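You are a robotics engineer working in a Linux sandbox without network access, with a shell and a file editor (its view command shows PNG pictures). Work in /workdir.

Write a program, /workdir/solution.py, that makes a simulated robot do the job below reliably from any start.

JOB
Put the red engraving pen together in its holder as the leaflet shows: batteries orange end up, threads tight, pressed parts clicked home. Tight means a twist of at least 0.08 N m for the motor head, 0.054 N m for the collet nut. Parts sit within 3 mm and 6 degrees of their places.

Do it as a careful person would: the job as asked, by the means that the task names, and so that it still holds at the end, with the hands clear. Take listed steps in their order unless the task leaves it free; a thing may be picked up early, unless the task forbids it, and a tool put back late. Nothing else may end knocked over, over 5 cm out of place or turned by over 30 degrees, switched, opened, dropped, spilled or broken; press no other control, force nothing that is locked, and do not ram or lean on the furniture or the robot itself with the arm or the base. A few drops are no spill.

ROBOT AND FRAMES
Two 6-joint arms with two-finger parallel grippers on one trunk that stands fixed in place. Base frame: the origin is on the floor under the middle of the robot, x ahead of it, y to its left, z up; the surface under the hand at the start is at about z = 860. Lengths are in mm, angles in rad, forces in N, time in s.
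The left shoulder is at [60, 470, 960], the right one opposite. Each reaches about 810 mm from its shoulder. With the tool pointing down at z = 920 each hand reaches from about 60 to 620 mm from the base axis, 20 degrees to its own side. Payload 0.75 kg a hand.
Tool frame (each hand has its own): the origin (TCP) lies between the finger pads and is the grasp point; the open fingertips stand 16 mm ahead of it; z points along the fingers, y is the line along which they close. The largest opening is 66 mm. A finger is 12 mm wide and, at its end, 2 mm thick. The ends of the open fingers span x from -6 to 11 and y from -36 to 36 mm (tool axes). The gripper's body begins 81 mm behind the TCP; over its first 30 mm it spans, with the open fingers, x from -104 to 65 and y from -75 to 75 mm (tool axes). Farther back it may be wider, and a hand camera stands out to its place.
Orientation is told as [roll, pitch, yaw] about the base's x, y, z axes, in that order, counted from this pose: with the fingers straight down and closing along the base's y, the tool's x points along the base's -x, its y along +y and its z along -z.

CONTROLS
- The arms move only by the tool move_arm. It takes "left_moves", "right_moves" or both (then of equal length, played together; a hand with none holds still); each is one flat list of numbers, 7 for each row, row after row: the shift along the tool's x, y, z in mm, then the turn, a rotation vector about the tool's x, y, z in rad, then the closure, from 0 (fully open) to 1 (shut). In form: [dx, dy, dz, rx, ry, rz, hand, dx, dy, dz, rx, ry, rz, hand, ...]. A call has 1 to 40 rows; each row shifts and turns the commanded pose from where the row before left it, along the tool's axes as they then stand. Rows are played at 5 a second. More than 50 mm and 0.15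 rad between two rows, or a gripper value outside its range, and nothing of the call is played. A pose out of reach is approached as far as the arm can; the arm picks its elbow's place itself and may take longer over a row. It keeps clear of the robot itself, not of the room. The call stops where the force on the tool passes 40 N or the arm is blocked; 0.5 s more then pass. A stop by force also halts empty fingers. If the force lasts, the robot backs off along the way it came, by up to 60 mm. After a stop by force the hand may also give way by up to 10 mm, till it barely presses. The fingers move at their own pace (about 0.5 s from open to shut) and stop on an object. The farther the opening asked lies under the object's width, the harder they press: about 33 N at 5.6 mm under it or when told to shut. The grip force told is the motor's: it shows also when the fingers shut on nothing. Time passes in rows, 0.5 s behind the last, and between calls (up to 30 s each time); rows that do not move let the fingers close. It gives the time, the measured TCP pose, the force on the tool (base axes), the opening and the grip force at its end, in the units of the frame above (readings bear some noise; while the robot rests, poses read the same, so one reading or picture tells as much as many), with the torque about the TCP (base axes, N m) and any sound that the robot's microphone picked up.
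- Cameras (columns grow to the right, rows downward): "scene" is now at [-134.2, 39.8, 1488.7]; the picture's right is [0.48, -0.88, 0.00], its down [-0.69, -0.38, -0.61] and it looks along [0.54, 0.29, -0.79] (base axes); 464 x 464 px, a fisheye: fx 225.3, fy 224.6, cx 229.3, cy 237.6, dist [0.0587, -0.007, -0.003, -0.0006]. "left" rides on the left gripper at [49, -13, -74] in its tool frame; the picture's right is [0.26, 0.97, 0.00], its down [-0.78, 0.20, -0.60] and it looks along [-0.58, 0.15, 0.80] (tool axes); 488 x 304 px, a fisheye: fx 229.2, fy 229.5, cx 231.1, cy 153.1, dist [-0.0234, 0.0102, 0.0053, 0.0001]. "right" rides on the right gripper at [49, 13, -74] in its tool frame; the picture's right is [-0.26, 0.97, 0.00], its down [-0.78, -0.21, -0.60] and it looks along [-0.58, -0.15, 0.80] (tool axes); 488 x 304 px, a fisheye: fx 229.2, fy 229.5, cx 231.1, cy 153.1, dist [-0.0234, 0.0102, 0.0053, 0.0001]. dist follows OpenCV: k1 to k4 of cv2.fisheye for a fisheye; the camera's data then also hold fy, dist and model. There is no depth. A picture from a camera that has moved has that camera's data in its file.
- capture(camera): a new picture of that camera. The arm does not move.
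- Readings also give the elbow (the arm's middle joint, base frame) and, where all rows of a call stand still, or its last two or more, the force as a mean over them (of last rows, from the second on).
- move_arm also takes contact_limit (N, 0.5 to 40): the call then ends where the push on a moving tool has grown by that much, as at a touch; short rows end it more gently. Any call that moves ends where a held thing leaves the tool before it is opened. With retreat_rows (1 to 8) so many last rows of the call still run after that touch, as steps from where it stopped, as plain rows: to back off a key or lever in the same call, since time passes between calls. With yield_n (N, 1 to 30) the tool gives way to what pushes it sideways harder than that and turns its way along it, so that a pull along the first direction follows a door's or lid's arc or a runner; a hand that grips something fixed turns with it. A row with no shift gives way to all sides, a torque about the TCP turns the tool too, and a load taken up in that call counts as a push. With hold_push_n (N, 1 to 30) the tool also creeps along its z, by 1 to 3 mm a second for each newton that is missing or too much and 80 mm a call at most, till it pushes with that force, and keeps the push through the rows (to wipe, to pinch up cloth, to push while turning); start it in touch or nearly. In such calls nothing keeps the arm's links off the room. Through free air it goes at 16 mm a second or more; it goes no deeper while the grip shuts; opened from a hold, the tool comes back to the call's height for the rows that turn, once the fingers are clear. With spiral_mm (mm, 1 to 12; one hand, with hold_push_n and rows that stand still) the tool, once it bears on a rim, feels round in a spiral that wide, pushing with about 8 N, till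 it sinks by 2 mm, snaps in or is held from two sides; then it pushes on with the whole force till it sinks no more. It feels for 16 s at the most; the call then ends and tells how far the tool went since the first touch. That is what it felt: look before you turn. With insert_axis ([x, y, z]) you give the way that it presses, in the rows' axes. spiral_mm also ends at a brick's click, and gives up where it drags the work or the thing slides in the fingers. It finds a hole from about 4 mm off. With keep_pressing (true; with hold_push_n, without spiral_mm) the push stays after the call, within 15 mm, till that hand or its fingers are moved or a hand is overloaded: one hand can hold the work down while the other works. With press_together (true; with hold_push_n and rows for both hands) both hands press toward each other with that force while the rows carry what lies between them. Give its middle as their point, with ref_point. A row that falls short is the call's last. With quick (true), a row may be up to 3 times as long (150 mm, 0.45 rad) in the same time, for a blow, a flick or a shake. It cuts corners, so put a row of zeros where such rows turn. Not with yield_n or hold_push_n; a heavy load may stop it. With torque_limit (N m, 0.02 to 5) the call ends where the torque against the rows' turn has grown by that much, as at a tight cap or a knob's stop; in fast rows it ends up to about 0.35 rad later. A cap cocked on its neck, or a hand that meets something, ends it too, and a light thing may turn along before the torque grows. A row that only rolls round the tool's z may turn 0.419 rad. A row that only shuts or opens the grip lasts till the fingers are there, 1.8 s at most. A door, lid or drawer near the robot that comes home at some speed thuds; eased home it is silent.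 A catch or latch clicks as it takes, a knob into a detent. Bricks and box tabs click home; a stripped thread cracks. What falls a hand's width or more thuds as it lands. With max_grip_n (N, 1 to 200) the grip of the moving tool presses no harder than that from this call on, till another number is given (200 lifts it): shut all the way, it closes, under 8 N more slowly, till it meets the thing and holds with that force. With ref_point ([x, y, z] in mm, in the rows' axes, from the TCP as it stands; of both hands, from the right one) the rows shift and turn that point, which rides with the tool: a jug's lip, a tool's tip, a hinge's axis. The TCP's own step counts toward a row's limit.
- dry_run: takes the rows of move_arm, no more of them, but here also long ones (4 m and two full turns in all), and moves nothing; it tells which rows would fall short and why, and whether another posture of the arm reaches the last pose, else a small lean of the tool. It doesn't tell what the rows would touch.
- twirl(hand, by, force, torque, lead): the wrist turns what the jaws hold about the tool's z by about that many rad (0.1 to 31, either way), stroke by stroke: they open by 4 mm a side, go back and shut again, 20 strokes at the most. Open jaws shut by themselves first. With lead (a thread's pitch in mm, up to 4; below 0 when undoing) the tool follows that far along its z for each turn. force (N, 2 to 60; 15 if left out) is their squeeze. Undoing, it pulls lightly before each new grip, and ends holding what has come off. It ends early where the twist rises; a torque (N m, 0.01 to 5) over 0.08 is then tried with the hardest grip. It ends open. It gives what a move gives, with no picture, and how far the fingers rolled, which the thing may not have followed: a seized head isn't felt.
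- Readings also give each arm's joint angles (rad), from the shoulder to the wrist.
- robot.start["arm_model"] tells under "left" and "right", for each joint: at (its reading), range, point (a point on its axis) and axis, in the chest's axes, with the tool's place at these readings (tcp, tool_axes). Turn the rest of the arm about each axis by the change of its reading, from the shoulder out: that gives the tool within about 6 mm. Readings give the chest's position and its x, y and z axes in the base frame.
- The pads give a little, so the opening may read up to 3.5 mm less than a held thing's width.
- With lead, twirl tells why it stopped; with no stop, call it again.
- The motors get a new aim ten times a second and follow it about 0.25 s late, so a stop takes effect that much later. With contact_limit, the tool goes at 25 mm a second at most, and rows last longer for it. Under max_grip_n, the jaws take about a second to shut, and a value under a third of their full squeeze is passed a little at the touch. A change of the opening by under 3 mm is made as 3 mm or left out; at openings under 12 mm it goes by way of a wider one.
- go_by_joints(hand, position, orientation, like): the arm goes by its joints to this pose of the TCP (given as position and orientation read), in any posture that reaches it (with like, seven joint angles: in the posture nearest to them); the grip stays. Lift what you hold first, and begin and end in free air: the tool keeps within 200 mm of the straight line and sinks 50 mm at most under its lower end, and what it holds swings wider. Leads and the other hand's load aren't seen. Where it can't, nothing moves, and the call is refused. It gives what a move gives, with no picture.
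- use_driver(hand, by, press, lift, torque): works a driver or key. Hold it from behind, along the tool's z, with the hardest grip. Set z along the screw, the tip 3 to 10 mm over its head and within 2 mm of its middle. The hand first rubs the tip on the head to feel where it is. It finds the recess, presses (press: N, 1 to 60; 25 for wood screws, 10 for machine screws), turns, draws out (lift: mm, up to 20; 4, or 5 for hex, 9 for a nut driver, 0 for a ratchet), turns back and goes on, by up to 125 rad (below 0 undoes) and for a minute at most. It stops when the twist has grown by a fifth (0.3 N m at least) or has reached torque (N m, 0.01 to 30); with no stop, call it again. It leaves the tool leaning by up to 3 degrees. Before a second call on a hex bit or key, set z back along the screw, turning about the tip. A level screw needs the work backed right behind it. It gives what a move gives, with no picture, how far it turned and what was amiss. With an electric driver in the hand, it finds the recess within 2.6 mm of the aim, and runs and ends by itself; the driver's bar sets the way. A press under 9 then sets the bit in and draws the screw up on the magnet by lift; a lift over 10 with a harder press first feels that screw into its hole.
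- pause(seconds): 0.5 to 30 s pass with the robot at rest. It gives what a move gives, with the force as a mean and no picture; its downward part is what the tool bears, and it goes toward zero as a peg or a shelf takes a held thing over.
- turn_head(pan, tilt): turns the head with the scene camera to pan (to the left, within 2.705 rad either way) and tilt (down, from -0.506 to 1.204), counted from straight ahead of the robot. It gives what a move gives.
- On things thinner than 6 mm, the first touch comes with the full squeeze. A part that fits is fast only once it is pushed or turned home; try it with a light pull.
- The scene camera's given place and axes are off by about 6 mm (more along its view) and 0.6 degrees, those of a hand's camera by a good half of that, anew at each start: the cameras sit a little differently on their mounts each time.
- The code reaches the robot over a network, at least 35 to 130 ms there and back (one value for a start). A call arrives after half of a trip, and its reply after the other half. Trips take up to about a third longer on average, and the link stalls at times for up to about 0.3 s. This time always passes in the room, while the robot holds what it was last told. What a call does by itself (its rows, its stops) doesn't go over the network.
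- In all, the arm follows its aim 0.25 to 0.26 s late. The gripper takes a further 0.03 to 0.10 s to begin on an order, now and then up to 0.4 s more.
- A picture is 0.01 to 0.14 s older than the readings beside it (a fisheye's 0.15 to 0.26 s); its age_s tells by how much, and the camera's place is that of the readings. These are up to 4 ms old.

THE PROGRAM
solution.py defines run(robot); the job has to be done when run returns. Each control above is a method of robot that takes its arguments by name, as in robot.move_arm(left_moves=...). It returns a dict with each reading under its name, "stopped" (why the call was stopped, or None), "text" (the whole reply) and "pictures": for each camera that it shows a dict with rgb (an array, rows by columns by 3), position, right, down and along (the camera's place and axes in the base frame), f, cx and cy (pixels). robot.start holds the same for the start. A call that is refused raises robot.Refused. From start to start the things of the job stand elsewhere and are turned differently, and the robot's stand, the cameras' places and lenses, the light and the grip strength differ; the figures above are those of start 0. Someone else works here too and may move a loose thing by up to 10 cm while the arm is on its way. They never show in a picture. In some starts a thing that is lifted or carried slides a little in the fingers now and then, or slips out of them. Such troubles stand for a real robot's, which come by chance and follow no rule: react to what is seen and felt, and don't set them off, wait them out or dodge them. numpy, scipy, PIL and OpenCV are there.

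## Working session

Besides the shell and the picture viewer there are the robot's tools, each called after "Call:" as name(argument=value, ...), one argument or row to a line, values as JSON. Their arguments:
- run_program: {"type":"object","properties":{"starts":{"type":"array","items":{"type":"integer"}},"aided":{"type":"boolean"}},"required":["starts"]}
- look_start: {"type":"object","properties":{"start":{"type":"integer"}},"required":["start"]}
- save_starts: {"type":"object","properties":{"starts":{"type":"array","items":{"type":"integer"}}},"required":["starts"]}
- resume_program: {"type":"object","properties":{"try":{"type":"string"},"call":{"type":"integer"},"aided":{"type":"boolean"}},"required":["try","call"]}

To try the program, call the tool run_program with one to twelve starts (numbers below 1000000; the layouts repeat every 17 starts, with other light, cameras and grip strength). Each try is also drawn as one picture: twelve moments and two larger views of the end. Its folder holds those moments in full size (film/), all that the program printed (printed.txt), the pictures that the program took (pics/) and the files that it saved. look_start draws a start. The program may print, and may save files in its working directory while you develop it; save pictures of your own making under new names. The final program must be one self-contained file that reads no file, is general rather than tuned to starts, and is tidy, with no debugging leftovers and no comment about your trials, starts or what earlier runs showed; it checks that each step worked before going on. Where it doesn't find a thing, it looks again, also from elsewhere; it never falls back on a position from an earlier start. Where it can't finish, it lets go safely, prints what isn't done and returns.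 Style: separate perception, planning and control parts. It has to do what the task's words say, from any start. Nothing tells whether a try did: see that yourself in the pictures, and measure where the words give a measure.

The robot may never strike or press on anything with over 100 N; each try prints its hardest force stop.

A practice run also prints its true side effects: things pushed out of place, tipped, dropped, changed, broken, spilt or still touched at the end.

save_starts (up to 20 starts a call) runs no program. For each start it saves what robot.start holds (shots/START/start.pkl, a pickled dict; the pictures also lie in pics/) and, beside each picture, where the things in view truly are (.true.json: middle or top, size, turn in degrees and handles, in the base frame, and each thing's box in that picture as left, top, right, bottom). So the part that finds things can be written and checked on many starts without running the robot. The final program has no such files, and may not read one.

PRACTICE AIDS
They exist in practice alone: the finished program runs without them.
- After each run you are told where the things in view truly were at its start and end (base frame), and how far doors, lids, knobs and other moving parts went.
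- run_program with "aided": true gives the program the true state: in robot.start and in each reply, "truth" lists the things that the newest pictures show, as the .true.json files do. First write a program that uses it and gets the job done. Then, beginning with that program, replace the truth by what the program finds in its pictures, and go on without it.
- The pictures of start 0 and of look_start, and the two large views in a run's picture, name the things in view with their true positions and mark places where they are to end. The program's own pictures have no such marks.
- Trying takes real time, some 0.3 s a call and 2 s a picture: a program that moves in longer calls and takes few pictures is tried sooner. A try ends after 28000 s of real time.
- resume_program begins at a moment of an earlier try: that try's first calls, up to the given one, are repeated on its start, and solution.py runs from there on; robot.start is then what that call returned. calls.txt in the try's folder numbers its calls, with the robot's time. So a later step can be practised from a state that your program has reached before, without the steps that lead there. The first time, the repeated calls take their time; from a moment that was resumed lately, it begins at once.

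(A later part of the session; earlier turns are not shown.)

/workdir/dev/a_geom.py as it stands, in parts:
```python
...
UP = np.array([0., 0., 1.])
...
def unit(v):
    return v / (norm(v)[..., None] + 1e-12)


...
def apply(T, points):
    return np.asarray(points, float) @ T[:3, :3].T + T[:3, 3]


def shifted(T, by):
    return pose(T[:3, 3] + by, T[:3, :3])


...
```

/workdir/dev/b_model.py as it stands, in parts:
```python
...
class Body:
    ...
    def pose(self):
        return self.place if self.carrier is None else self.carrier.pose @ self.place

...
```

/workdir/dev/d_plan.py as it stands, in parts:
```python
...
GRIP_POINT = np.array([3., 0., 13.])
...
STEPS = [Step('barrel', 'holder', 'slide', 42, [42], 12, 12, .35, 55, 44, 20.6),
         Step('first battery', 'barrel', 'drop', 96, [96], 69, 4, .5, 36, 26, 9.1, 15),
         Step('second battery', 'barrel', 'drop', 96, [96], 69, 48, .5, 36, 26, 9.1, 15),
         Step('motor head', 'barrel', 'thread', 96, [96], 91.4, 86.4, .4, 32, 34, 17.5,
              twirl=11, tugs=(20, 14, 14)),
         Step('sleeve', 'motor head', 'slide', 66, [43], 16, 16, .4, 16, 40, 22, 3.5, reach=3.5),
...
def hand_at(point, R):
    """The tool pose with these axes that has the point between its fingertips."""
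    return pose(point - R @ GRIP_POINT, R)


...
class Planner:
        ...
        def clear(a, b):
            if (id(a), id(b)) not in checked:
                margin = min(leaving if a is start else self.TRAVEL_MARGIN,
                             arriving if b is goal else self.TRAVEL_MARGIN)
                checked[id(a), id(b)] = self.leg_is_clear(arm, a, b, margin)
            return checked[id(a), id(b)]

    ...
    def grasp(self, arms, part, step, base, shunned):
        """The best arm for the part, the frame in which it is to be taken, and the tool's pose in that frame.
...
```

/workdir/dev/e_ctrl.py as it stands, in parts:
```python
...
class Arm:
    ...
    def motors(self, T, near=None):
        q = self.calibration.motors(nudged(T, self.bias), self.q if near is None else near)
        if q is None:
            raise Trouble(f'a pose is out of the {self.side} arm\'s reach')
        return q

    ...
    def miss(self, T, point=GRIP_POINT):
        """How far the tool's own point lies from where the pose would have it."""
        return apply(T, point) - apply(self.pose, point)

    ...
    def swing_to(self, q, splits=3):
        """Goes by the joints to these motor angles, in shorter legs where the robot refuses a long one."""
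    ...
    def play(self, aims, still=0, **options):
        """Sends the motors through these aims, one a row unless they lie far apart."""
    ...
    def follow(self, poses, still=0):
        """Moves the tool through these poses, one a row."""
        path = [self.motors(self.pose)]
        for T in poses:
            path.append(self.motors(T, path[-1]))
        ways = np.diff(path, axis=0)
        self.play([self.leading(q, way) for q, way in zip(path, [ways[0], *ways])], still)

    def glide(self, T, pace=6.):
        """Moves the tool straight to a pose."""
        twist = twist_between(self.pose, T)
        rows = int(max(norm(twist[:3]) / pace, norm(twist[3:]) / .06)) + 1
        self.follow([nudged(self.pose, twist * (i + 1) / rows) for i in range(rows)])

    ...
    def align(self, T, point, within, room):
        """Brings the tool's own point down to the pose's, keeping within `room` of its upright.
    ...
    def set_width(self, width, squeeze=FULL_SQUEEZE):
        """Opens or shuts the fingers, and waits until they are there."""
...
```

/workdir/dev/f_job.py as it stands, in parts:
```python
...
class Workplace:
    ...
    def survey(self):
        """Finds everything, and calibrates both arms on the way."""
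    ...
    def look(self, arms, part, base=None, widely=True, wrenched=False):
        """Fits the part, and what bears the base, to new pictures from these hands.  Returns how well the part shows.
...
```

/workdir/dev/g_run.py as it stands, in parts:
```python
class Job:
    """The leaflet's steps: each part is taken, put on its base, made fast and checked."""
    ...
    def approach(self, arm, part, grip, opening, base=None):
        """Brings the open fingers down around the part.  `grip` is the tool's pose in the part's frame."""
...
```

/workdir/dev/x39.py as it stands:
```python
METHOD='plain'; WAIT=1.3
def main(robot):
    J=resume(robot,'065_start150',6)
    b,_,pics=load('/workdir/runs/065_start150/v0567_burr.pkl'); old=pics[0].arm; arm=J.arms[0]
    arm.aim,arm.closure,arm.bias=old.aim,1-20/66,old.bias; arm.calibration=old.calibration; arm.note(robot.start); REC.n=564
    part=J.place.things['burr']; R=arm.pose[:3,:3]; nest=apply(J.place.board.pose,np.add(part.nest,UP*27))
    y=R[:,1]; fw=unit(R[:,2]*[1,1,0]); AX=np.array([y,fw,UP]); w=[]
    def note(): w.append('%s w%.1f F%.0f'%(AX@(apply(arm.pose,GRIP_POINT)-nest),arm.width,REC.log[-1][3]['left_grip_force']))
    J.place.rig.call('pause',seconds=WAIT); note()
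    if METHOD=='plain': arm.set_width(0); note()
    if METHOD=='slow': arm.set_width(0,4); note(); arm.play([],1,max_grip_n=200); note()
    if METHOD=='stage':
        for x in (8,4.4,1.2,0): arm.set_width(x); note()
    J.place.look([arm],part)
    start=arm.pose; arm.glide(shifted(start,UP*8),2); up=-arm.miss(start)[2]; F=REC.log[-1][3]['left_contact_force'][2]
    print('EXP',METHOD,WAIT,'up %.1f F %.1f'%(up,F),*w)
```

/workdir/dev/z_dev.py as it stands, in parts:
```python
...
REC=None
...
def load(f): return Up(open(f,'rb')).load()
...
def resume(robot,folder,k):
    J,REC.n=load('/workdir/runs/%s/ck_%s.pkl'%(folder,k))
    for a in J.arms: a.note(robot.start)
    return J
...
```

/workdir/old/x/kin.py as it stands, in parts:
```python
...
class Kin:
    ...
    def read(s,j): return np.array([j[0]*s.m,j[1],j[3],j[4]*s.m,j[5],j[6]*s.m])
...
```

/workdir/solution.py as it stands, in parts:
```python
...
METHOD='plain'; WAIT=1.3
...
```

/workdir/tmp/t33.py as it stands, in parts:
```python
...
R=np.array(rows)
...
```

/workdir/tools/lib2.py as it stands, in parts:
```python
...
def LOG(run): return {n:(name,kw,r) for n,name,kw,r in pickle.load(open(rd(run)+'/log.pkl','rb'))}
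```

```bash
cd /workdir; sed -i "s/J.place.rig.call('pause',seconds=WAIT); note()/WAIT and J.place.rig.call('pause',seconds=WAIT)/; s/WAIT=1.3/WAIT=0/" dev/x39.py; ./mk x39; sed -n '560,570p' runs/065_start150/calls.txt; python - <<'E'
exec(open('/workdir/tools/lib2.py').read())
L=LOG('65_150')
for n in (564,565,566): print(L[n][1] if n>564 else '', L[n][2]['text'][:420])
E
```

```text
560 822.0 s move_arm
561 823.2 s pause
562 823.3 s capture
563 825.2 s move_arm
564 826.2 s move_arm
565 827.3 s move_arm
566 828.5 s pause
567 828.6 s capture
568 832.0 s move_arm
569 834.2 s go_by_joints
570 835.1 s go_by_joints
 clock: 826.2
left_position: [335.5, -53.6, 910.1]
left_orientation: [0.099, -0.796, -0.821]
left_contact_force: [-0.3, 0.0, 2.1]
left_torque: [0.09, 0.05, 0.14]
left_grip_width: 20.3
left_grip_force: 0.1
left_joint angles: [1.208, 0.515, 0.0, 1.552, -0.848, 0.503, 1.07]
left_elbow: [130.8, 283.0, 1192.0]
right_position: [218.2, -303.8, 1080.7]
right_orientation: [0.011, -0.299, 0.803]
right_contact_force: [0.7, 2.1, 
{'left_moves': [0.0, 0.0, 0.0, 0.0, 0.0, 0.0, 1.0], 'max_grip_n': 200.0} clock: 827.3
left_position: [335.5, -53.4, 909.7]
left_orientation: [0.112, -0.794, -0.833]
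left_contact_force: [-2.2, 4.7, 4.2]
left_mean force: [-1.64, 2.94, 3.28]
left_torque: [-0.01, -0.01, -0.06]
left_grip_width: 1.3
left_grip_force: 30.9
left_joint angles: [1.21, 0.517, 0.0, 1.552, -0.852, 0.504, 1.066]
left_elbow: [130.8, 283.0, 1192.0]
right_position: [218.2, -303.9, 1080.7]
right_orientation: [0.011, -0.299,
{'seconds': 0.5} clock: 828.5
left_position: [335.6, -53.4, 909.7]
left_orientation: [0.113, -0.794, -0.834]
left_contact_force: [-1.2, 4.6, 3.6]
left_mean force: [-1.75, 4.43, 3.99]
left_torque: [-0.06, -0.02, -0.1]
left_grip_width: 1.1
left_grip_force: 30.0
left_joint angles: [1.21, 0.517, 0.0, 1.552, -0.853, 0.506, 1.066]
left_elbow: [130.8, 283.0, 1192.0]
right_position: [218.1, -303.9, 1080.7]
right_orientation: [0.011, -0.299, 
```

Call:
resume_program(
  try="065_start150",
  call=564,
)

```text
start 150: the program ran to its end; ended at 831 s after 4 calls; force stops 0; side effects: ek tip is still touched; picture: runs/071_start150/film.png
truly, at the start (base frame, mm): battery barrel middle [433.0, 134.0, 917.0], turned -90.0 degrees; battery middle [433.0, 189.0, 891.0], turned -90.0 degrees; battery middle [378.0, 189.0, 891.0], turned -90.0 degrees; rubber grip sleeve middle [316.0, -91.0, 883.0], turned 90.0 degrees; motor head middle [430.0, -52.0, 902.0], turned -90.0 degrees; nose ring middle [325.0, 95.0, 873.0], turned -90.0 degrees; collet nut middle [321.0, 152.0, 877.0], turned -90.0 degrees; clear guard cap middle [302.0, -131.0, 879.0], turned -97.0 degrees; pen parts board middle [385.0, 40.0, 872.0], turned -90.0 degrees; assembly holder middle [405.0, 40.0, 890.0], turned -90.0 degrees; polishing cloth middle [385.0, 346.0, 861.0], its own corners [[286.0, 453.0, 861.0], [275.0, 259.0, 861.0], [472.0, 246.0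, 862.0], [483.0, 440.0, 862.0]], 100% lying open; engraving pen leaflet middle [387.0, -384.0, 993.0], turned -90.0 degrees; heart stencil middle [580.0, -135.0, 860.0], turned -94.0 degrees; diamond stencil middle [585.0, 0.0, 860.0], turned -88.0 degrees; leaf stencil middle [580.0, 135.0, 860.0], turned -92.0 degrees; top left drawer unit drawer middle [503.0, 135.0, 744.0], slid to 0.0 (shut 0.0, open 475.0)
truly, at the end (base frame, mm): battery barrel middle [405.0, 40.0, 929.0], turned -92.0 degrees; rubber grip sleeve middle [405.0, 39.0, 997.0], turned 83.0 degrees; motor head middle [405.0, 40.0, 1000.0], turned -54.0 degrees; nose ring middle [405.0, 40.0, 1016.0], turned -85.0 degrees; yellow-banded burr middle [345.0, -52.0, 900.0], turned -90.0 degrees; clear guard cap middle [299.0, -131.0, 878.0], turned 176.0 degrees; assembly holder middle [405.0, 40.0, 890.0], turned -90.0 degrees; pen parts board middle [385.0, 40.0, 872.0], turned -90.0 degrees; engraving pen leaflet middle [387.0, -384.0, 993.0], turned -90.0 degrees; diamond stencil middle [585.0, 0.0, 860.0], turned -88.0 degrees; heart stencil middle [580.0, -135.0, 860.0], turned -94.0 degrees; top left drawer unit drawer middle [503.0, 135.0, 744.0], slid to 0.0 (shut 0.0, open 475.0); leaf stencil middle [580.0, 135.0, 860.0], turned -92.0 degrees; second left drawer unit drawer middle [503.0, 135.0, 608.0], slid to 0.0 (shut 0.0, open 475.0); polishing cloth middle [385.0, 346.0, 861.0], its own corners [[286.0, 453.0, 861.0], [275.0, 259.0, 861.0], [472.0, 246.0, 862.0], [483.0, 440.0, 862.0]], 100% lying open; air plant middle [741.0, -1.0, 1011.0], turned -90.0 degrees
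truly, parts that move: top left drawer unit drawer slides from 0 (shut) to 475 (open) mm: 0 at the start, 0 to 0 on the way, 0 at the end; second left drawer unit drawer slides from 0 (shut) to 475 (open) mm: 0 at the start, 0 to 0 on the way, 0 at the end
```

```bash
cd /workdir; ./pr 71_150 400 | grep -v "^[0-9]*-[0-9]* \(align\|set_w\)" | head -60; cat runs/071_start150/calls.txt | tail -8
```

```text
565-567 look burr 0.51 l:0.40/0.51[-0.3 0. 0.2] mv1.4/0.0
EXP plain 0 up 7.0 F -5.5 [0.6 0.2 -0.5] w1.0 F30
END calls 568 t=831 real 9
 
561 823.2 s pause
562 823.3 s capture
563 825.2 s move_arm
564 826.2 s move_arm
565 827.3 s move_arm
566 828.5 s pause
567 828.6 s capture
568 830.9 s move_arm
```

```bash
cd /workdir; cat > dev/x39.py <<'E'
def main(robot):
    J=resume(robot,'065_start150',6)
    b,_,pics=load('/workdir/runs/065_start150/v0567_burr.pkl'); old=pics[0].arm; arm=J.arms[0]
    arm.aim,arm.closure,arm.bias=old.aim,1-20/66,old.bias; arm.calibration=old.calibration; arm.note(robot.start); REC.n=564
    part=J.place.things['burr']; R=arm.pose[:3,:3]; nest=apply(J.place.board.pose,np.add(part.nest,UP*27))
    y=R[:,1]; w=[]
    def note(): w.append('[t%.1f y%.1f w%.1f F%.0f]'%(REC.clock-t0,y@(apply(arm.pose,GRIP_POINT)-nest),arm.width,REC.log[-1][3]['left_grip_force']))
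    def go(x,sq=200,n=1):
        arm.closure=1-x/66; arm.play([],n,max_grip_n=sq); note()
    def show(name):
        global t0
        print('EXP',name,*w); w.clear(); go(20); w.clear(); t0=REC.clock
    globals()['t0']=REC.clock
    for x in (8,4.4,1.2,0,0): go(x)
    show('stage')
    for x in (4.4,0): go(x)
    show('stage2')
    for i in range(4): go(0,4)
    go(0); go(0)
    show('slow4')
    for i in range(3): go(0,7.5)
    go(0); go(0)
    show('slow7')
    go(7); 
    for i in range(3): go(0,2)
    go(0); go(0)
    show('slow2')
    for x in (7,3.6,.5,.5): go(x)
    show('stage3')
E
./mk x39
```

```text
(no output)
```

Call:
resume_program(
  try="065_start150",
  call=564,
)

```text
start 150: the program ran to its end; ended at 863 s after 34 calls; force stops 0; side effects: none; picture: runs/072_start150/film.png
truly, at the start (base frame, mm): battery barrel middle [433.0, 134.0, 917.0], turned -90.0 degrees; battery middle [433.0, 189.0, 891.0], turned -90.0 degrees; battery middle [378.0, 189.0, 891.0], turned -90.0 degrees; rubber grip sleeve middle [316.0, -91.0, 883.0], turned 90.0 degrees; motor head middle [430.0, -52.0, 902.0], turned -90.0 degrees; nose ring middle [325.0, 95.0, 873.0], turned -90.0 degrees; collet nut middle [321.0, 152.0, 877.0], turned -90.0 degrees; clear guard cap middle [302.0, -131.0, 879.0], turned -97.0 degrees; pen parts board middle [385.0, 40.0, 872.0], turned -90.0 degrees; assembly holder middle [405.0, 40.0, 890.0], turned -90.0 degrees; polishing cloth middle [385.0, 346.0, 861.0], its own corners [[286.0, 453.0, 861.0], [275.0, 259.0, 861.0], [472.0, 246.0, 862.0], [483.0, 440.0, 862.0]], 100% lying open; engraving pen leaflet middle [387.0, -384.0, 993.0], turned -90.0 degrees; heart stencil middle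 [580.0, -135.0, 860.0], turned -94.0 degrees; diamond stencil middle [585.0, 0.0, 860.0], turned -88.0 degrees; leaf stencil middle [580.0, 135.0, 860.0], turned -92.0 degrees; top left drawer unit drawer middle [503.0, 135.0, 744.0], slid to 0.0 (shut 0.0, open 475.0)
truly, at the end (base frame, mm): battery barrel middle [405.0, 40.0, 929.0], turned -92.0 degrees; rubber grip sleeve middle [406.0, 40.0, 997.0], turned 83.0 degrees; motor head middle [405.0, 40.0, 1000.0], turned -54.0 degrees; nose ring middle [405.0, 40.0, 1016.0], turned -85.0 degrees; yellow-banded burr middle [345.0, -52.0, 893.0], turned -92.0 degrees; clear guard cap middle [299.0, -131.0, 878.0], turned 176.0 degrees; assembly holder middle [405.0, 40.0, 890.0], turned -90.0 degrees; pen parts board middle [385.0, 40.0, 872.0], turned -90.0 degrees; engraving pen leaflet middle [387.0, -384.0, 993.0], turned -90.0 degrees; diamond stencil middle [585.0, 0.0, 860.0], turned -88.0 degrees; heart stencil middle [580.0, -135.0, 860.0], turned -94.0 degrees; top left drawer unit drawer middle [503.0, 135.0, 744.0], slid to 0.0 (shut 0.0, open 475.0); leaf stencil middle [580.0, 135.0, 860.0], turned -92.0 degrees; star stencil middle [585.0, -270.0, 860.0], turned -87.0 degrees; second left drawer unit drawer middle [503.0, 135.0, 608.0], slid to 0.0 (shut 0.0, open 475.0); polishing cloth middle [385.0, 346.0, 861.0], its own corners [[286.0, 453.0, 861.0], [275.0, 259.0, 861.0], [472.0, 246.0, 862.0], [483.0, 440.0, 862.0]], 100% lying open
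truly, parts that move: top left drawer unit drawer slides from 0 (shut) to 475 (open) mm: 0 at the start, 0 to 0 on the way, 0 at the end; second left drawer unit drawer slides from 0 (shut) to 475 (open) mm: 0 at the start, 0 to 0 on the way, 0 at the end
```

```bash
cd /workdir; ./pr 72_150 400 | grep -v "^[0-9]*-[0-9]* \(align\|set_w\)" | head -60
```

```text
EXP stage [t1.1 y1.2 w8.8 F0] [t2.2 y1.5 w3.7 F0] [t3.6 y0.1 w1.0 F30] [t4.4 y0.1 w1.0 F30] [t5.3 y0.2 w1.0 F30]
EXP stage2 [t1.0 y1.1 w4.0 F0] [t1.9 y0.4 w1.0 F30]
EXP slow4 [t2.3 y0.6 w1.8 F6] [t3.2 y0.6 w1.8 F5] [t4.0 y0.6 w1.8 F5] [t4.9 y0.6 w1.8 F5] [t6.3 y0.6 w1.0 F30] [t7.1 y0.5 w1.0 F30]
EXP slow7 [t1.7 y0.4 w1.3 F14] [t2.5 y0.4 w1.3 F15] [t3.4 y0.4 w1.3 F14] [t4.2 y0.4 w1.3 F14] [t5.1 y0.4 w1.3 F14]
EXP slow2 [t1.0 y0.6 w6.7 F0] [t2.1 y0.5 w1.4 F12] [t2.9 y0.6 w1.4 F12] [t3.8 y0.5 w1.4 F12] [t4.6 y0.5 w1.4 F12] [t5.5 y0.5 w1.4 F12]
EXP stage3 [t1.1 y0.6 w6.7 F0] [t2.4 y0.7 w3.2 F0] [t3.8 y0.5 w1.0 F30] [t4.7 y0.5 w1.0 F30]
END calls 598 t=862 real 59
 
```

```bash
cd /workdir; cat > dev/x40.py <<'E'
N=45
def main(robot):
    seed=int(abs(robot.start['left_position'][0])*10); rng=np.random.default_rng(seed); METHOD=('plain','slow')[seed%2]; print('EXP METHOD',METHOD)
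    J=Job(robot); J.place.survey(); step=STEPS[6]; part=J.place.things['burr']
    arm,frame,grip=J.planner.grasp(J.arms,part,step,None,[]); part.place=part.place@frame
    J.approach(arm,part,grip,20); T0_=part.pose@grip; R=T0_[:3,:3]; home=part.place; h=arm.side
    nest=apply(J.place.board.pose,np.add(part.nest,UP*27)); y=R[:,1]; fw=unit(R[:,2]*[1,1,0]); AX=np.array([y,fw,UP])
    for n in range(N):
        log=[]
        arm.glide(shifted(T0_,UP*30),10); arm.swing_to(arm.motors(shifted(T0_,UP*40))); arm.glide(shifted(T0_,UP*15)); 
        if n%5==0: part.place=home; J.place.look([arm],part)
        arm.align(shifted(T0_,UP*4),GRIP_POINT,1.2,5)
        for k in range(5):
            T=hand_at(nest+y*(rng.uniform(-1.2,1.2)+.15)+fw*rng.uniform(-1,1)+UP*rng.uniform(-.7,.7),R)
            arm.follow([shifted(T,UP*z) for z in (7,3,0)])
            e0=AX@(apply(arm.pose,GRIP_POINT)-nest); f=''
            if METHOD=='slow': arm.closure=1; arm.play([],1,max_grip_n=4); f='/%.0f'%REC.log[-1][3][h+'_grip_force']; arm.play([],1,max_grip_n=200)
            else: arm.set_width(0)
            e1=AX@(apply(arm.pose,GRIP_POINT)-nest); w=arm.width; log.append('%s>%.1f%s/%.0f'%(e0,e1[0],f,REC.log[-1][3][h+'_grip_force']))
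            if k==4:
                start=arm.pose; arm.glide(shifted(start,UP*5),2); up=-arm.miss(start)[2]; F=REC.log[-1][3][h+'_contact_force'][2]; arm.glide(start,2)
            arm.set_width(20)
        print('EXP',n,'w %.1f up %.1f F %.1f'%(w,up,F),*log)
        if (up<1.5 and F<-6.5) or w<.6: break
    part.place=home; J.place.look([arm],part)
E
./mk x40
```

```text
(no output)
```

Call:
run_program(
  starts=[130,131,132,133,134,135,136,137,138,139],
)

```text
start 130: the program ran to its end; ended at 238 s after 161 calls; force stops 0; side effects: none; picture: runs/073_start130/film.png
truly, at the start (base frame, mm): battery barrel middle [483.0, 184.0, 917.0], turned -90.0 degrees; battery middle [483.0, 239.0, 891.0], turned -90.0 degrees; battery middle [428.0, 239.0, 891.0], turned -90.0 degrees; rubber grip sleeve middle [435.0, -41.0, 883.0], turned -43.0 degrees; motor head middle [480.0, -2.0, 902.0], turned -90.0 degrees; nose ring middle [375.0, 145.0, 873.0], turned -90.0 degrees; collet nut middle [371.0, 202.0, 877.0], turned -90.0 degrees; clear guard cap middle [554.0, -67.0, 870.0], turned -118.0 degrees; pen parts board middle [435.0, 90.0, 872.0], turned -90.0 degrees; assembly holder middle [455.0, 90.0, 890.0], turned -90.0 degrees; polishing cloth middle [435.0, 396.0, 861.0], its own corners [[336.0, 503.0, 861.0], [325.0, 309.0, 861.0], [522.0, 296.0, 862.0], [533.0, 490.0, 862.0]], 100% lying open; engraving pen leaflet middle [430.0, -366.0, 993.0], turned -94.0 degrees; leaf stencil middle [630.0, 185.0, 860.0], turned -92.0 degrees; heart stencil middle [630.0, -85.0, 860.0], turned -94.0 degrees; silver polish tin lid middle [605.0, 400.0, 879.0], turned -90.0 degrees; top left drawer unit drawer middle [553.0,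 185.0, 744.0], slid to 0.0 (shut 0.0, open 475.0)
truly, at the end (base frame, mm): battery barrel middle [483.0, 184.0, 917.0], turned -90.0 degrees; battery middle [483.0, 239.0, 891.0], turned -90.0 degrees; battery middle [428.0, 239.0, 891.0], turned -90.0 degrees; rubber grip sleeve middle [435.0, -41.0, 883.0], turned -43.0 degrees; motor head middle [480.0, -2.0, 902.0], turned -90.0 degrees; yellow-banded burr middle [395.0, -2.0, 893.0], turned -90.0 degrees; clear guard cap middle [554.0, -67.0, 870.0], turned -118.0 degrees; assembly holder middle [455.0, 90.0, 890.0], turned -90.0 degrees; pen parts board middle [435.0, 90.0, 872.0], turned -90.0 degrees; heart stencil middle [630.0, -85.0, 860.0], turned -94.0 degrees; diamond stencil middle [635.0, 50.0, 860.0], turned -88.0 degrees; top left drawer unit drawer middle [553.0, 185.0, 744.0], slid to 0.0 (shut 0.0, open 475.0); leaf stencil middle [630.0, 185.0, 860.0], turned -92.0 degrees; polishing cloth middle [435.0, 396.0, 861.0], its own corners [[336.0, 503.0, 861.0], [325.0, 309.0, 861.0], [522.0, 296.0, 862.0], [533.0, 490.0, 862.0]], 100% lying open; star stencil middle [635.0, -220.0, 860.0], turned -87.0 degrees; engraving pen leaflet middle [430.0, -366.0, 993.0], turned -94.0 degrees
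truly, parts that move: top left drawer unit drawer slides from 0 (shut) to 475 (open) mm: 0 at the start, 0 to 0 on the way, 0 at the end; second left drawer unit drawer slides from 0 (shut) to 475 (open) mm: 0 at the start, 0 to 0 on the way, 0 at the end

start 131: the program ran to its end; ended at 1907 s after 1373 calls; force stops 0; side effects: none; picture: runs/073_start131/film.png
truly, at the start (base frame, mm): battery barrel middle [433.0, 184.0, 917.0], turned -90.0 degrees; battery middle [433.0, 239.0, 891.0], turned -90.0 degrees; battery middle [378.0, 239.0, 891.0], turned -90.0 degrees; rubber grip sleeve middle [459.0, -76.0, 883.0], turned 148.0 degrees; motor head middle [430.0, -2.0, 902.0], turned -90.0 degrees; nose ring middle [325.0, 145.0, 873.0], turned -90.0 degrees; collet nut middle [321.0, 202.0, 877.0], turned -90.0 degrees; clear guard cap middle [306.0, -81.0, 878.0], turned 45.0 degrees; assembly holder middle [405.0, 90.0, 890.0], turned -90.0 degrees; pen parts board middle [385.0, 90.0, 872.0], turned -90.0 degrees; engraving pen leaflet middle [364.0, -347.0, 993.0], turned -90.0 degrees; polishing cloth middle [385.0, 396.0, 861.0], its own corners [[286.0, 503.0, 861.0], [275.0, 309.0, 861.0], [472.0, 296.0, 862.0], [483.0, 490.0, 862.0]], 100% lying open; heart stencil middle [580.0, -85.0, 860.0], turned -94.0 degrees; diamond stencil middle [585.0, 50.0, 860.0], turned -88.0 degrees; star stencil middle [585.0, -220.0, 860.0], turned -87.0 degrees; leaf stencil middle [580.0, 185.0, 860.0], turned -92.0 degrees
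truly, at the end (base frame, mm): battery barrel middle [434.0, 184.0, 917.0], turned -90.0 degrees; rubber grip sleeve middle [461.0, -76.0, 883.0], turned 149.0 degrees; motor head middle [431.0, -2.0, 902.0], turned -90.0 degrees; nose ring middle [337.0, 56.0, 873.0], turned -87.0 degrees; yellow-banded burr middle [347.0, -4.0, 893.0], turned -48.0 degrees; clear guard cap middle [308.0, -83.0, 878.0], turned 45.0 degrees; assembly holder middle [406.0, 89.0, 890.0], turned -90.0 degrees; pen parts board middle [386.0, 89.0, 872.0], turned -90.0 degrees; heart stencil middle [580.0, -85.0, 860.0], turned -94.0 degrees; diamond stencil middle [585.0, 50.0, 860.0], turned -88.0 degrees; polishing cloth middle [385.0, 396.0, 861.0], its own corners [[286.0, 503.0, 861.0], [275.0, 309.0, 861.0], [472.0, 296.0, 862.0], [483.0, 490.0, 862.0]], 100% lying open; top left drawer unit drawer middle [503.0, 185.0, 744.0], slid to 0.0 (shut 0.0, open 475.0); leaf stencil middle [580.0, 185.0, 860.0], turned -92.0 degrees; star stencil middle [585.0, -220.0, 860.0], turned -87.0 degrees; engraving pen leaflet middle [364.0, -347.0, 993.0], turned -90.0 degrees; silver polish tin lid middle [555.0, 400.0, 879.0], turned -90.0 degrees
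truly, parts that move: top left drawer unit drawer slides from 0 (shut) to 475 (open) mm: 0 at the start, 0 to 0 on the way, 0 at the end; second left drawer unit drawer slides from 0 (shut) to 475 (open) mm: 0 at the start, 0 to 0 on the way, 0 at the end

start 132: the program ran to its end; ended at 686 s after 493 calls; force stops 0; side effects: none; picture: runs/073_start132/film.png
truly, at the start (base frame, mm): battery barrel middle [383.0, 34.0, 917.0], turned -90.0 degrees; battery middle [383.0, 89.0, 891.0], turned -90.0 degrees; battery middle [328.0, 89.0, 891.0], turned -90.0 degrees; rubber grip sleeve middle [456.0, -201.0, 872.0], turned 97.0 degrees; motor head middle [380.0, -152.0, 902.0], turned -90.0 degrees; nose ring middle [275.0, -5.0, 873.0], turned -90.0 degrees; yellow-banded burr middle [295.0, -152.0, 893.0], turned -90.0 degrees; collet nut middle [271.0, 52.0, 877.0], turned -90.0 degrees; clear guard cap middle [321.0, -233.0, 878.0], turned -53.0 degrees; assembly holder middle [355.0, -60.0, 890.0], turned -90.0 degrees; pen parts board middle [335.0, -60.0, 872.0], turned -90.0 degrees; polishing cloth middle [335.0, 246.0, 861.0], its own corners [[236.0, 353.0, 861.0], [225.0, 159.0, 861.0], [422.0, 146.0, 862.0], [433.0, 340.0, 862.0]], 100% lying open; leaf stencil middle [530.0, 35.0, 860.0], turned -92.0 degrees; heart stencil middle [530.0, -235.0, 860.0], turned -94.0 degrees; diamond stencil middle [535.0, -100.0, 860.0], turned -88.0 degrees; silver polish tin lid middle [505.0, 250.0, 879.0], turned -90.0 degrees
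truly, at the end (base frame, mm): battery barrel middle [383.0, 34.0, 917.0], turned -90.0 degrees; rubber grip sleeve middle [456.0, -201.0, 872.0], turned 97.0 degrees; motor head middle [380.0, -152.0, 902.0], turned -90.0 degrees; nose ring middle [275.0, -4.0, 873.0], turned -90.0 degrees; yellow-banded burr middle [293.0, -151.0, 893.0], turned -46.0 degrees; clear guard cap middle [320.0, -233.0, 878.0], turned -53.0 degrees; assembly holder middle [355.0, -60.0, 890.0], turned -90.0 degrees; pen parts board middle [335.0, -59.0, 872.0], turned -90.0 degrees; diamond stencil middle [535.0, -100.0, 860.0], turned -88.0 degrees; heart stencil middle [530.0, -235.0, 860.0], turned -94.0 degrees; engraving pen leaflet middle [322.0, -509.0, 993.0], turned -90.0 degrees; top left drawer unit drawer middle [453.0, 35.0, 744.0], slid to 0.0 (shut 0.0, open 475.0); leaf stencil middle [530.0, 35.0, 860.0], turned -92.0 degrees; star stencil middle [535.0, -370.0, 860.0], turned -87.0 degrees; second left drawer unit drawer middle [453.0, 35.0, 608.0], slid to 0.0 (shut 0.0, open 475.0); polishing cloth middle [335.0, 246.0, 861.0], its own corners [[236.0, 353.0, 861.0], [225.0, 159.0, 861.0], [422.0, 146.0, 862.0], [433.0, 340.0, 862.0]], 100% lying open
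truly, parts that move: top left drawer unit drawer slides from 0 (shut) to 475 (open) mm: 0 at the start, 0 to 0 on the way, 0 at the end; second left drawer unit drawer slides from 0 (shut) to 475 (open) mm: 0 at the start, 0 to 0 on the way, 0 at the end

start 133: the program ran to its end; ended at 194 s after 134 calls; force stops 0; side effects: none; picture: runs/073_start133/film.png
truly, at the start (base frame, mm): battery barrel middle [433.0, 134.0, 917.0], turned -90.0 degrees; battery middle [433.0, 189.0, 891.0], turned -90.0 degrees; battery middle [378.0, 189.0, 891.0], turned -90.0 degrees; rubber grip sleeve middle [316.0, -91.0, 883.0], turned 90.0 degrees; motor head middle [430.0, -52.0, 902.0], turned -90.0 degrees; nose ring middle [325.0, 95.0, 873.0], turned -90.0 degrees; collet nut middle [321.0, 152.0, 877.0], turned -90.0 degrees; clear guard cap middle [302.0, -131.0, 879.0], turned -97.0 degrees; pen parts board middle [385.0, 40.0, 872.0], turned -90.0 degrees; assembly holder middle [405.0, 40.0, 890.0], turned -90.0 degrees; engraving pen leaflet middle [388.0, -384.0, 993.0], turned -90.0 degrees; polishing cloth middle [385.0, 346.0, 861.0], its own corners [[286.0, 453.0, 861.0], [275.0, 259.0, 861.0], [472.0, 246.0, 862.0], [483.0, 440.0, 862.0]], 100% lying open; heart stencil middle [580.0, -135.0, 860.0], turned -94.0 degrees; diamond stencil middle [585.0, 0.0, 860.0], turned -88.0 degrees; leaf stencil middle [580.0, 135.0, 860.0], turned -92.0 degrees; star stencil middle [585.0, -270.0, 860.0], turned -87.0 degrees
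truly, at the end (base frame, mm): battery barrel middle [433.0, 135.0, 917.0], turned -90.0 degrees; battery middle [433.0, 189.0, 891.0], turned -90.0 degrees; rubber grip sleeve middle [316.0, -91.0, 883.0], turned 90.0 degrees; motor head middle [430.0, -52.0, 902.0], turned -90.0 degrees; yellow-banded burr middle [344.0, -52.0, 893.0], turned -75.0 degrees; clear guard cap middle [300.0, -130.0, 878.0], turned 177.0 degrees; assembly holder middle [406.0, 41.0, 890.0], turned -90.0 degrees; pen parts board middle [385.0, 40.0, 872.0], turned -90.0 degrees; diamond stencil middle [585.0, 0.0, 860.0], turned -88.0 degrees; engraving pen leaflet middle [388.0, -384.0, 993.0], turned -90.0 degrees; heart stencil middle [580.0, -135.0, 860.0], turned -94.0 degrees; top left drawer unit drawer middle [503.0, 135.0, 744.0], slid to 0.0 (shut 0.0, open 475.0); leaf stencil middle [580.0, 135.0, 860.0], turned -92.0 degrees; star stencil middle [585.0, -270.0, 860.0], turned -87.0 degrees; second left drawer unit drawer middle [503.0, 135.0, 608.0], slid to 0.0 (shut 0.0, open 475.0); polishing cloth middle [385.0, 346.0, 861.0], its own corners [[286.0, 453.0, 861.0], [275.0, 259.0, 861.0], [472.0, 246.0, 862.0], [483.0, 440.0, 862.0]], 100% lying open
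truly, parts that move: top left drawer unit drawer slides from 0 (shut) to 475 (open) mm: 0 at the start, 0 to 0 on the way, 0 at the end; second left drawer unit drawer slides from 0 (shut) to 475 (open) mm: 0 at the start, 0 to 0 on the way, 0 at the end

start 134: the program ran to its end; ended at 1509 s after 1101 calls; force stops 0; side effects: none; picture: runs/073_start134/film.png
truly, at the start (base frame, mm): battery barrel middle [483.0, 84.0, 917.0], turned -90.0 degrees; battery middle [483.0, 139.0, 891.0], turned -90.0 degrees; battery middle [428.0, 139.0, 891.0], turned -90.0 degrees; rubber grip sleeve middle [351.0, -168.0, 883.0], turned -92.0 degrees; motor head middle [480.0, -102.0, 902.0], turned -90.0 degrees; nose ring middle [375.0, 45.0, 873.0], turned -90.0 degrees; collet nut middle [371.0, 102.0, 877.0], turned -90.0 degrees; clear guard cap middle [313.0, -177.0, 870.0], turned -117.0 degrees; pen parts board middle [435.0, -10.0, 872.0], turned -90.0 degrees; assembly holder middle [455.0, -10.0, 890.0], turned -90.0 degrees; engraving pen leaflet middle [425.0, -461.0, 993.0], turned -86.0 degrees; polishing cloth middle [435.0, 296.0, 861.0], its own corners [[336.0, 403.0, 861.0], [325.0, 209.0, 861.0], [522.0, 196.0, 862.0], [533.0, 390.0, 862.0]], 100% lying open; heart stencil middle [630.0, -185.0, 860.0], turned -94.0 degrees; leaf stencil middle [630.0, 85.0, 860.0], turned -92.0 degrees; diamond stencil middle [635.0, -50.0, 860.0], turned -88.0 degrees; star stencil middle [635.0, -320.0, 860.0], turned -87.0 degrees
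truly, at the end (base frame, mm): battery middle [483.0, 136.0, 891.0], turned -90.0 degrees; rubber grip sleeve middle [350.0, -171.0, 883.0], turned -92.0 degrees; motor head middle [480.0, -104.0, 902.0], turned -90.0 degrees; yellow-banded burr middle [394.0, -105.0, 893.0], turned -136.0 degrees; clear guard cap middle [313.0, -177.0, 870.0], turned -117.0 degrees; assembly holder middle [455.0, -12.0, 890.0], turned -90.0 degrees; pen parts board middle [434.0, -13.0, 872.0], turned -90.0 degrees; diamond stencil middle [635.0, -50.0, 860.0], turned -88.0 degrees; heart stencil middle [630.0, -185.0, 860.0], turned -94.0 degrees; top left drawer unit drawer middle [553.0, 85.0, 744.0], slid to 0.0 (shut 0.0, open 475.0); engraving pen leaflet middle [425.0, -461.0, 993.0], turned -86.0 degrees; leaf stencil middle [630.0, 85.0, 860.0], turned -92.0 degrees; star stencil middle [635.0, -320.0, 860.0], turned -87.0 degrees; second left drawer unit drawer middle [553.0, 85.0, 608.0], slid to 0.0 (shut 0.0, open 475.0); polishing cloth middle [435.0, 296.0, 861.0], its own corners [[336.0, 403.0, 861.0], [325.0, 209.0, 861.0], [522.0, 196.0, 862.0], [533.0, 390.0, 862.0]], 100% lying open; air plant middle [791.0, -51.0, 1011.0], turned -90.0 degrees
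truly, parts that move: top left drawer unit drawer slides from 0 (shut) to 475 (open) mm: 0 at the start, 0 to 0 on the way, 0 at the end; second left drawer unit drawer slides from 0 (shut) to 475 (open) mm: 0 at the start, 0 to 0 on the way, 0 at the end

start 135: the program ran to its end; ended at 355 s after 264 calls; force stops 0; side effects: none; picture: runs/073_start135/film.png
truly, at the start (base frame, mm): battery barrel middle [433.0, 84.0, 917.0], turned -90.0 degrees; battery middle [433.0, 139.0, 891.0], turned -90.0 degrees; battery middle [378.0, 139.0, 891.0], turned -90.0 degrees; rubber grip sleeve middle [268.0, -189.0, 872.0], turned 106.0 degrees; motor head middle [430.0, -102.0, 902.0], turned -90.0 degrees; nose ring middle [325.0, 45.0, 873.0], turned -90.0 degrees; yellow-banded burr middle [345.0, -102.0, 893.0], turned -90.0 degrees; collet nut middle [321.0, 102.0, 877.0], turned -90.0 degrees; clear guard cap middle [302.0, -141.0, 879.0], turned -89.0 degrees; pen parts board middle [385.0, -10.0, 872.0], turned -90.0 degrees; assembly holder middle [405.0, -10.0, 890.0], turned -90.0 degrees; polishing cloth middle [385.0, 296.0, 861.0], its own corners [[286.0, 403.0, 861.0], [275.0, 209.0, 861.0], [472.0, 196.0, 862.0], [483.0, 390.0, 862.0]], 100% lying open; engraving pen leaflet middle [387.0, -430.0, 993.0], turned -91.0 degrees; leaf stencil middle [580.0, 85.0, 860.0], turned -92.0 degrees; heart stencil middle [580.0, -185.0, 860.0], turned -94.0 degrees; diamond stencil middle [585.0, -50.0, 860.0], turned -88.0 degrees
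truly, at the end (base frame, mm): battery barrel middle [433.0, 84.0, 917.0], turned -90.0 degrees; rubber grip sleeve middle [268.0, -189.0, 872.0], turned 106.0 degrees; motor head middle [430.0, -102.0, 902.0], turned -90.0 degrees; yellow-banded burr middle [345.0, -101.0, 893.0], turned -94.0 degrees; clear guard cap middle [299.0, -141.0, 879.0], turned -176.0 degrees; assembly holder middle [405.0, -10.0, 890.0], turned -90.0 degrees; pen parts board middle [385.0, -10.0, 872.0], turned -90.0 degrees; engraving pen leaflet middle [387.0, -430.0, 993.0], turned -91.0 degrees; diamond stencil middle [585.0, -50.0, 860.0], turned -88.0 degrees; heart stencil middle [580.0, -185.0, 860.0], turned -94.0 degrees; top left drawer unit drawer middle [503.0, 85.0, 744.0], slid to 0.0 (shut 0.0, open 475.0); leaf stencil middle [580.0, 85.0, 860.0], turned -92.0 degrees; star stencil middle [585.0, -320.0, 860.0], turned -87.0 degrees; second left drawer unit drawer middle [503.0, 85.0, 608.0], slid to 0.0 (shut 0.0, open 475.0); polishing cloth middle [385.0, 296.0, 861.0], its own corners [[286.0, 403.0, 861.0], [275.0, 209.0, 861.0], [472.0, 196.0, 862.0], [483.0, 390.0, 862.0]], 100% lying open; air plant middle [741.0, -51.0, 1011.0], turned -90.0 degrees
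truly, parts that move: top left drawer unit drawer slides from 0 (shut) to 475 (open) mm: 0 at the start, 0 to 0 on the way, 0 at the end; second left drawer unit drawer slides from 0 (shut) to 475 (open) mm: 0 at the start, 0 to 0 on the way, 0 at the end

start 136: the program ran to its end; ended at 651 s after 452 calls; force stops 0; side effects: none; picture: runs/073_start136/film.png
truly, at the start (base frame, mm): battery barrel middle [383.0, 134.0, 917.0], turned -90.0 degrees; battery middle [383.0, 189.0, 891.0], turned -90.0 degrees; battery middle [328.0, 189.0, 891.0], turned -90.0 degrees; rubber grip sleeve middle [441.0, -130.0, 874.0], turned 178.0 degrees; motor head middle [380.0, -52.0, 902.0], turned -90.0 degrees; nose ring middle [275.0, 95.0, 873.0], turned -90.0 degrees; yellow-banded burr middle [295.0, -52.0, 893.0], turned -90.0 degrees; collet nut middle [271.0, 152.0, 877.0], turned -90.0 degrees; clear guard cap middle [248.0, -95.0, 879.0], turned -172.0 degrees; pen parts board middle [335.0, 40.0, 872.0], turned -90.0 degrees; assembly holder middle [355.0, 40.0, 890.0], turned -90.0 degrees; polishing cloth middle [335.0, 346.0, 861.0], its own corners [[236.0, 453.0, 861.0], [225.0, 259.0, 861.0], [422.0, 246.0, 862.0], [433.0, 440.0, 862.0]], 100% lying open; engraving pen leaflet middle [323.0, -372.0, 993.0], turned -91.0 degrees; leaf stencil middle [530.0, 135.0, 860.0], turned -92.0 degrees; silver polish tin lid middle [505.0, 350.0, 879.0], turned -90.0 degrees; silver polish tin middle [505.0, 350.0, 870.0], turned -90.0 degrees
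truly, at the end (base frame, mm): battery barrel middle [383.0, 134.0, 917.0], turned -90.0 degrees; rubber grip sleeve middle [441.0, -130.0, 874.0], turned 178.0 degrees; motor head middle [379.0, -52.0, 902.0], turned -90.0 degrees; nose ring middle [275.0, 96.0, 873.0], turned -90.0 degrees; yellow-banded burr middle [294.0, -51.0, 893.0], turned -75.0 degrees; clear guard cap middle [246.0, -91.0, 878.0], turned 101.0 degrees; assembly holder middle [354.0, 40.0, 890.0], turned -90.0 degrees; pen parts board middle [334.0, 40.0, 872.0], turned -90.0 degrees; diamond stencil middle [535.0, 0.0, 860.0], turned -88.0 degrees; heart stencil middle [530.0, -135.0, 860.0], turned -94.0 degrees; top left drawer unit drawer middle [453.0, 135.0, 744.0], slid to 0.0 (shut 0.0, open 475.0); leaf stencil middle [530.0, 135.0, 860.0], turned -92.0 degrees; engraving pen leaflet middle [323.0, -372.0, 993.0], turned -91.0 degrees; star stencil middle [535.0, -270.0, 860.0], turned -87.0 degrees; second left drawer unit drawer middle [453.0, 135.0, 608.0], slid to 0.0 (shut 0.0, open 475.0); polishing cloth middle [335.0, 346.0, 861.0], its own corners [[236.0, 453.0, 861.0], [225.0, 259.0, 861.0], [422.0, 246.0, 862.0], [433.0, 440.0, 862.0]], 100% lying open
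truly, parts that move: top left drawer unit drawer slides from 0 (shut) to 475 (open) mm: 0 at the start, 0 to 0 on the way, 0 at the end; second left drawer unit drawer slides from 0 (shut) to 475 (open) mm: 0 at the start, 0 to 0 on the way, 0 at the end

start 137: the program ran to its end; ended at 1886 s after 1299 calls; force stops 0; side effects: none; picture: runs/073_start137/film.png
truly, at the start (base frame, mm): battery barrel middle [483.0, 84.0, 917.0], turned -90.0 degrees; battery middle [483.0, 139.0, 891.0], turned -90.0 degrees; battery middle [428.0, 139.0, 891.0], turned -90.0 degrees; rubber grip sleeve middle [438.0, -166.0, 883.0], turned 30.0 degrees; motor head middle [480.0, -102.0, 902.0], turned -90.0 degrees; nose ring middle [375.0, 45.0, 873.0], turned -90.0 degrees; collet nut middle [371.0, 102.0, 877.0], turned -90.0 degrees; clear guard cap middle [322.0, -226.0, 870.0], turned 78.0 degrees; pen parts board middle [435.0, -10.0, 872.0], turned -90.0 degrees; assembly holder middle [455.0, -10.0, 890.0], turned -90.0 degrees; engraving pen leaflet middle [443.0, -425.0, 993.0], turned -90.0 degrees; polishing cloth middle [435.0, 296.0, 861.0], its own corners [[336.0, 403.0, 861.0], [325.0, 209.0, 861.0], [522.0, 196.0, 862.0], [533.0, 390.0, 862.0]], 100% lying open; heart stencil middle [630.0, -185.0, 860.0], turned -94.0 degrees; diamond stencil middle [635.0, -50.0, 860.0], turned -88.0 degrees; star stencil middle [635.0, -320.0, 860.0], turned -87.0 degrees; leaf stencil middle [630.0, 85.0, 860.0], turned -92.0 degrees
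truly, at the end (base frame, mm): battery barrel middle [484.0, 83.0, 917.0], turned -90.0 degrees; battery middle [484.0, 138.0, 891.0], turned -90.0 degrees; rubber grip sleeve middle [440.0, -167.0, 883.0], turned 30.0 degrees; motor head middle [481.0, -103.0, 902.0], turned -90.0 degrees; nose ring middle [376.0, 44.0, 873.0], turned -90.0 degrees; yellow-banded burr middle [396.0, -103.0, 893.0], turned -76.0 degrees; collet nut middle [372.0, 101.0, 877.0], turned -90.0 degrees; clear guard cap middle [322.0, -226.0, 870.0], turned 78.0 degrees; assembly holder middle [456.0, -11.0, 890.0], turned -90.0 degrees; pen parts board middle [436.0, -11.0, 872.0], turned -90.0 degrees; engraving pen leaflet middle [443.0, -425.0, 993.0], turned -90.0 degrees; diamond stencil middle [635.0, -50.0, 860.0], turned -88.0 degrees; heart stencil middle [630.0, -185.0, 860.0], turned -94.0 degrees; top left drawer unit drawer middle [553.0, 85.0, 744.0], slid to 0.0 (shut 0.0, open 475.0); leaf stencil middle [630.0, 85.0, 860.0], turned -92.0 degrees; second left drawer unit drawer middle [553.0, 85.0, 608.0], slid to 0.0 (shut 0.0, open 475.0)
truly, parts that move: top left drawer unit drawer slides from 0 (shut) to 475 (open) mm: 0 at the start, 0 to 0 on the way, 0 at the end; second left drawer unit drawer slides from 0 (shut) to 475 (open) mm: 0 at the start, 0 to 0 on the way, 0 at the end

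start 138: the program ran to its end; ended at 1516 s after 1102 calls; force stops 0; side effects: none; picture: runs/073_start138/film.png
truly, at the start (base frame, mm): battery barrel middle [383.0, 84.0, 917.0], turned -90.0 degrees; battery middle [383.0, 139.0, 891.0], turned -90.0 degrees; battery middle [328.0, 139.0, 891.0], turned -90.0 degrees; rubber grip sleeve middle [358.0, -163.0, 883.0], turned 168.0 degrees; motor head middle [380.0, -102.0, 902.0], turned -90.0 degrees; nose ring middle [275.0, 45.0, 873.0], turned -90.0 degrees; yellow-banded burr middle [295.0, -102.0, 893.0], turned -90.0 degrees; collet nut middle [271.0, 102.0, 877.0], turned -90.0 degrees; clear guard cap middle [214.0, -155.0, 870.0], turned -163.0 degrees; assembly holder middle [355.0, -10.0, 890.0], turned -90.0 degrees; pen parts board middle [335.0, -10.0, 872.0], turned -90.0 degrees; engraving pen leaflet middle [343.0, -415.0, 993.0], turned -89.0 degrees; heart stencil middle [530.0, -185.0, 860.0], turned -94.0 degrees; polishing cloth middle [335.0, 296.0, 861.0], its own corners [[236.0, 403.0, 861.0], [225.0, 209.0, 861.0], [422.0, 196.0, 862.0], [433.0, 390.0, 862.0]], 100% lying open; leaf stencil middle [530.0, 85.0, 860.0], turned -92.0 degrees; diamond stencil middle [535.0, -50.0, 860.0], turned -88.0 degrees
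truly, at the end (base frame, mm): battery barrel middle [383.0, 84.0, 917.0], turned -90.0 degrees; rubber grip sleeve middle [356.0, -164.0, 883.0], turned 167.0 degrees; motor head middle [378.0, -102.0, 902.0], turned -90.0 degrees; yellow-banded burr middle [295.0, -101.0, 893.0], turned -118.0 degrees; clear guard cap middle [214.0, -155.0, 870.0], turned -163.0 degrees; assembly holder middle [354.0, -10.0, 890.0], turned -90.0 degrees; pen parts board middle [334.0, -10.0, 872.0], turned -90.0 degrees; engraving pen leaflet middle [343.0, -415.0, 993.0], turned -89.0 degrees; diamond stencil middle [535.0, -50.0, 860.0], turned -88.0 degrees; heart stencil middle [530.0, -185.0, 860.0], turned -94.0 degrees; top left drawer unit drawer middle [453.0, 85.0, 744.0], slid to 0.0 (shut 0.0, open 475.0); leaf stencil middle [530.0, 85.0, 860.0], turned -92.0 degrees; star stencil middle [535.0, -320.0, 860.0], turned -87.0 degrees; second left drawer unit drawer middle [453.0, 85.0, 608.0], slid to 0.0 (shut 0.0, open 475.0); polishing cloth middle [335.0, 296.0, 861.0], its own corners [[236.0, 403.0, 861.0], [225.0, 209.0, 861.0], [422.0, 196.0, 862.0], [433.0, 390.0, 862.0]], 100% lying open; air plant middle [691.0, -51.0, 1011.0], turned -90.0 degrees
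truly, parts that move: top left drawer unit drawer slides from 0 (shut) to 475 (open) mm: 0 at the start, 0 to 0 on the way, 0 at the end; second left drawer unit drawer slides from 0 (shut) to 475 (open) mm: 0 at the start, 0 to 0 on the way, 0 at the end

start 139: the program ran to its end; ended at 526 s after 387 calls; force stops 0; side effects: none; picture: runs/073_start139/film.png
truly, at the start (base frame, mm): battery barrel middle [483.0, 134.0, 917.0], turned -90.0 degrees; battery middle [483.0, 189.0, 891.0], turned -90.0 degrees; battery middle [428.0, 189.0, 891.0], turned -90.0 degrees; rubber grip sleeve middle [357.0, -128.0, 883.0], turned 121.0 degrees; motor head middle [480.0, -52.0, 902.0], turned -90.0 degrees; nose ring middle [375.0, 95.0, 873.0], turned -90.0 degrees; collet nut middle [371.0, 152.0, 877.0], turned -90.0 degrees; clear guard cap middle [443.0, -98.0, 879.0], turned 99.0 degrees; pen parts board middle [435.0, 40.0, 872.0], turned -90.0 degrees; assembly holder middle [455.0, 40.0, 890.0], turned -90.0 degrees; polishing cloth middle [435.0, 346.0, 861.0], its own corners [[336.0, 453.0, 861.0], [325.0, 259.0, 861.0], [522.0, 246.0, 862.0], [533.0, 440.0, 862.0]], 100% lying open; engraving pen leaflet middle [449.0, -411.0, 993.0], turned -90.0 degrees; heart stencil middle [630.0, -135.0, 860.0], turned -94.0 degrees; leaf stencil middle [630.0, 135.0, 860.0], turned -92.0 degrees; diamond stencil middle [635.0, 0.0, 860.0], turned -88.0 degrees; top left drawer unit drawer middle [553.0, 135.0, 744.0], slid to 0.0 (shut 0.0, open 475.0)
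truly, at the end (base frame, mm): battery barrel middle [483.0, 134.0, 917.0], turned -90.0 degrees; rubber grip sleeve middle [357.0, -128.0, 883.0], turned 121.0 degrees; motor head middle [480.0, -52.0, 902.0], turned -90.0 degrees; yellow-banded burr middle [395.0, -52.0, 893.0], turned -92.0 degrees; clear guard cap middle [440.0, -99.0, 879.0], turned -174.0 degrees; assembly holder middle [455.0, 40.0, 890.0], turned -90.0 degrees; pen parts board middle [435.0, 40.0, 872.0], turned -90.0 degrees; engraving pen leaflet middle [449.0, -411.0, 993.0], turned -90.0 degrees; diamond stencil middle [635.0, 0.0, 860.0], turned -88.0 degrees; heart stencil middle [630.0, -135.0, 860.0], turned -94.0 degrees; top left drawer unit drawer middle [553.0, 135.0, 744.0], slid to 0.0 (shut 0.0, open 475.0); leaf stencil middle [630.0, 135.0, 860.0], turned -92.0 degrees; star stencil middle [635.0, -270.0, 860.0], turned -87.0 degrees; second left drawer unit drawer middle [553.0, 135.0, 608.0], slid to 0.0 (shut 0.0, open 475.0); polishing cloth middle [435.0, 346.0, 861.0], its own corners [[336.0, 453.0, 861.0], [325.0, 259.0, 861.0], [522.0, 246.0, 862.0], [533.0, 440.0, 862.0]], 100% lying open; air plant middle [791.0, -1.0, 1011.0], turned -90.0 degrees
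truly, parts that move: top left drawer unit drawer slides from 0 (shut) to 475 (open) mm: 0 at the start, 0 to 0 on the way, 0 at the end; second left drawer unit drawer slides from 0 (shut) to 475 (open) mm: 0 at the start, 0 to 0 on the way, 0 at the end
```

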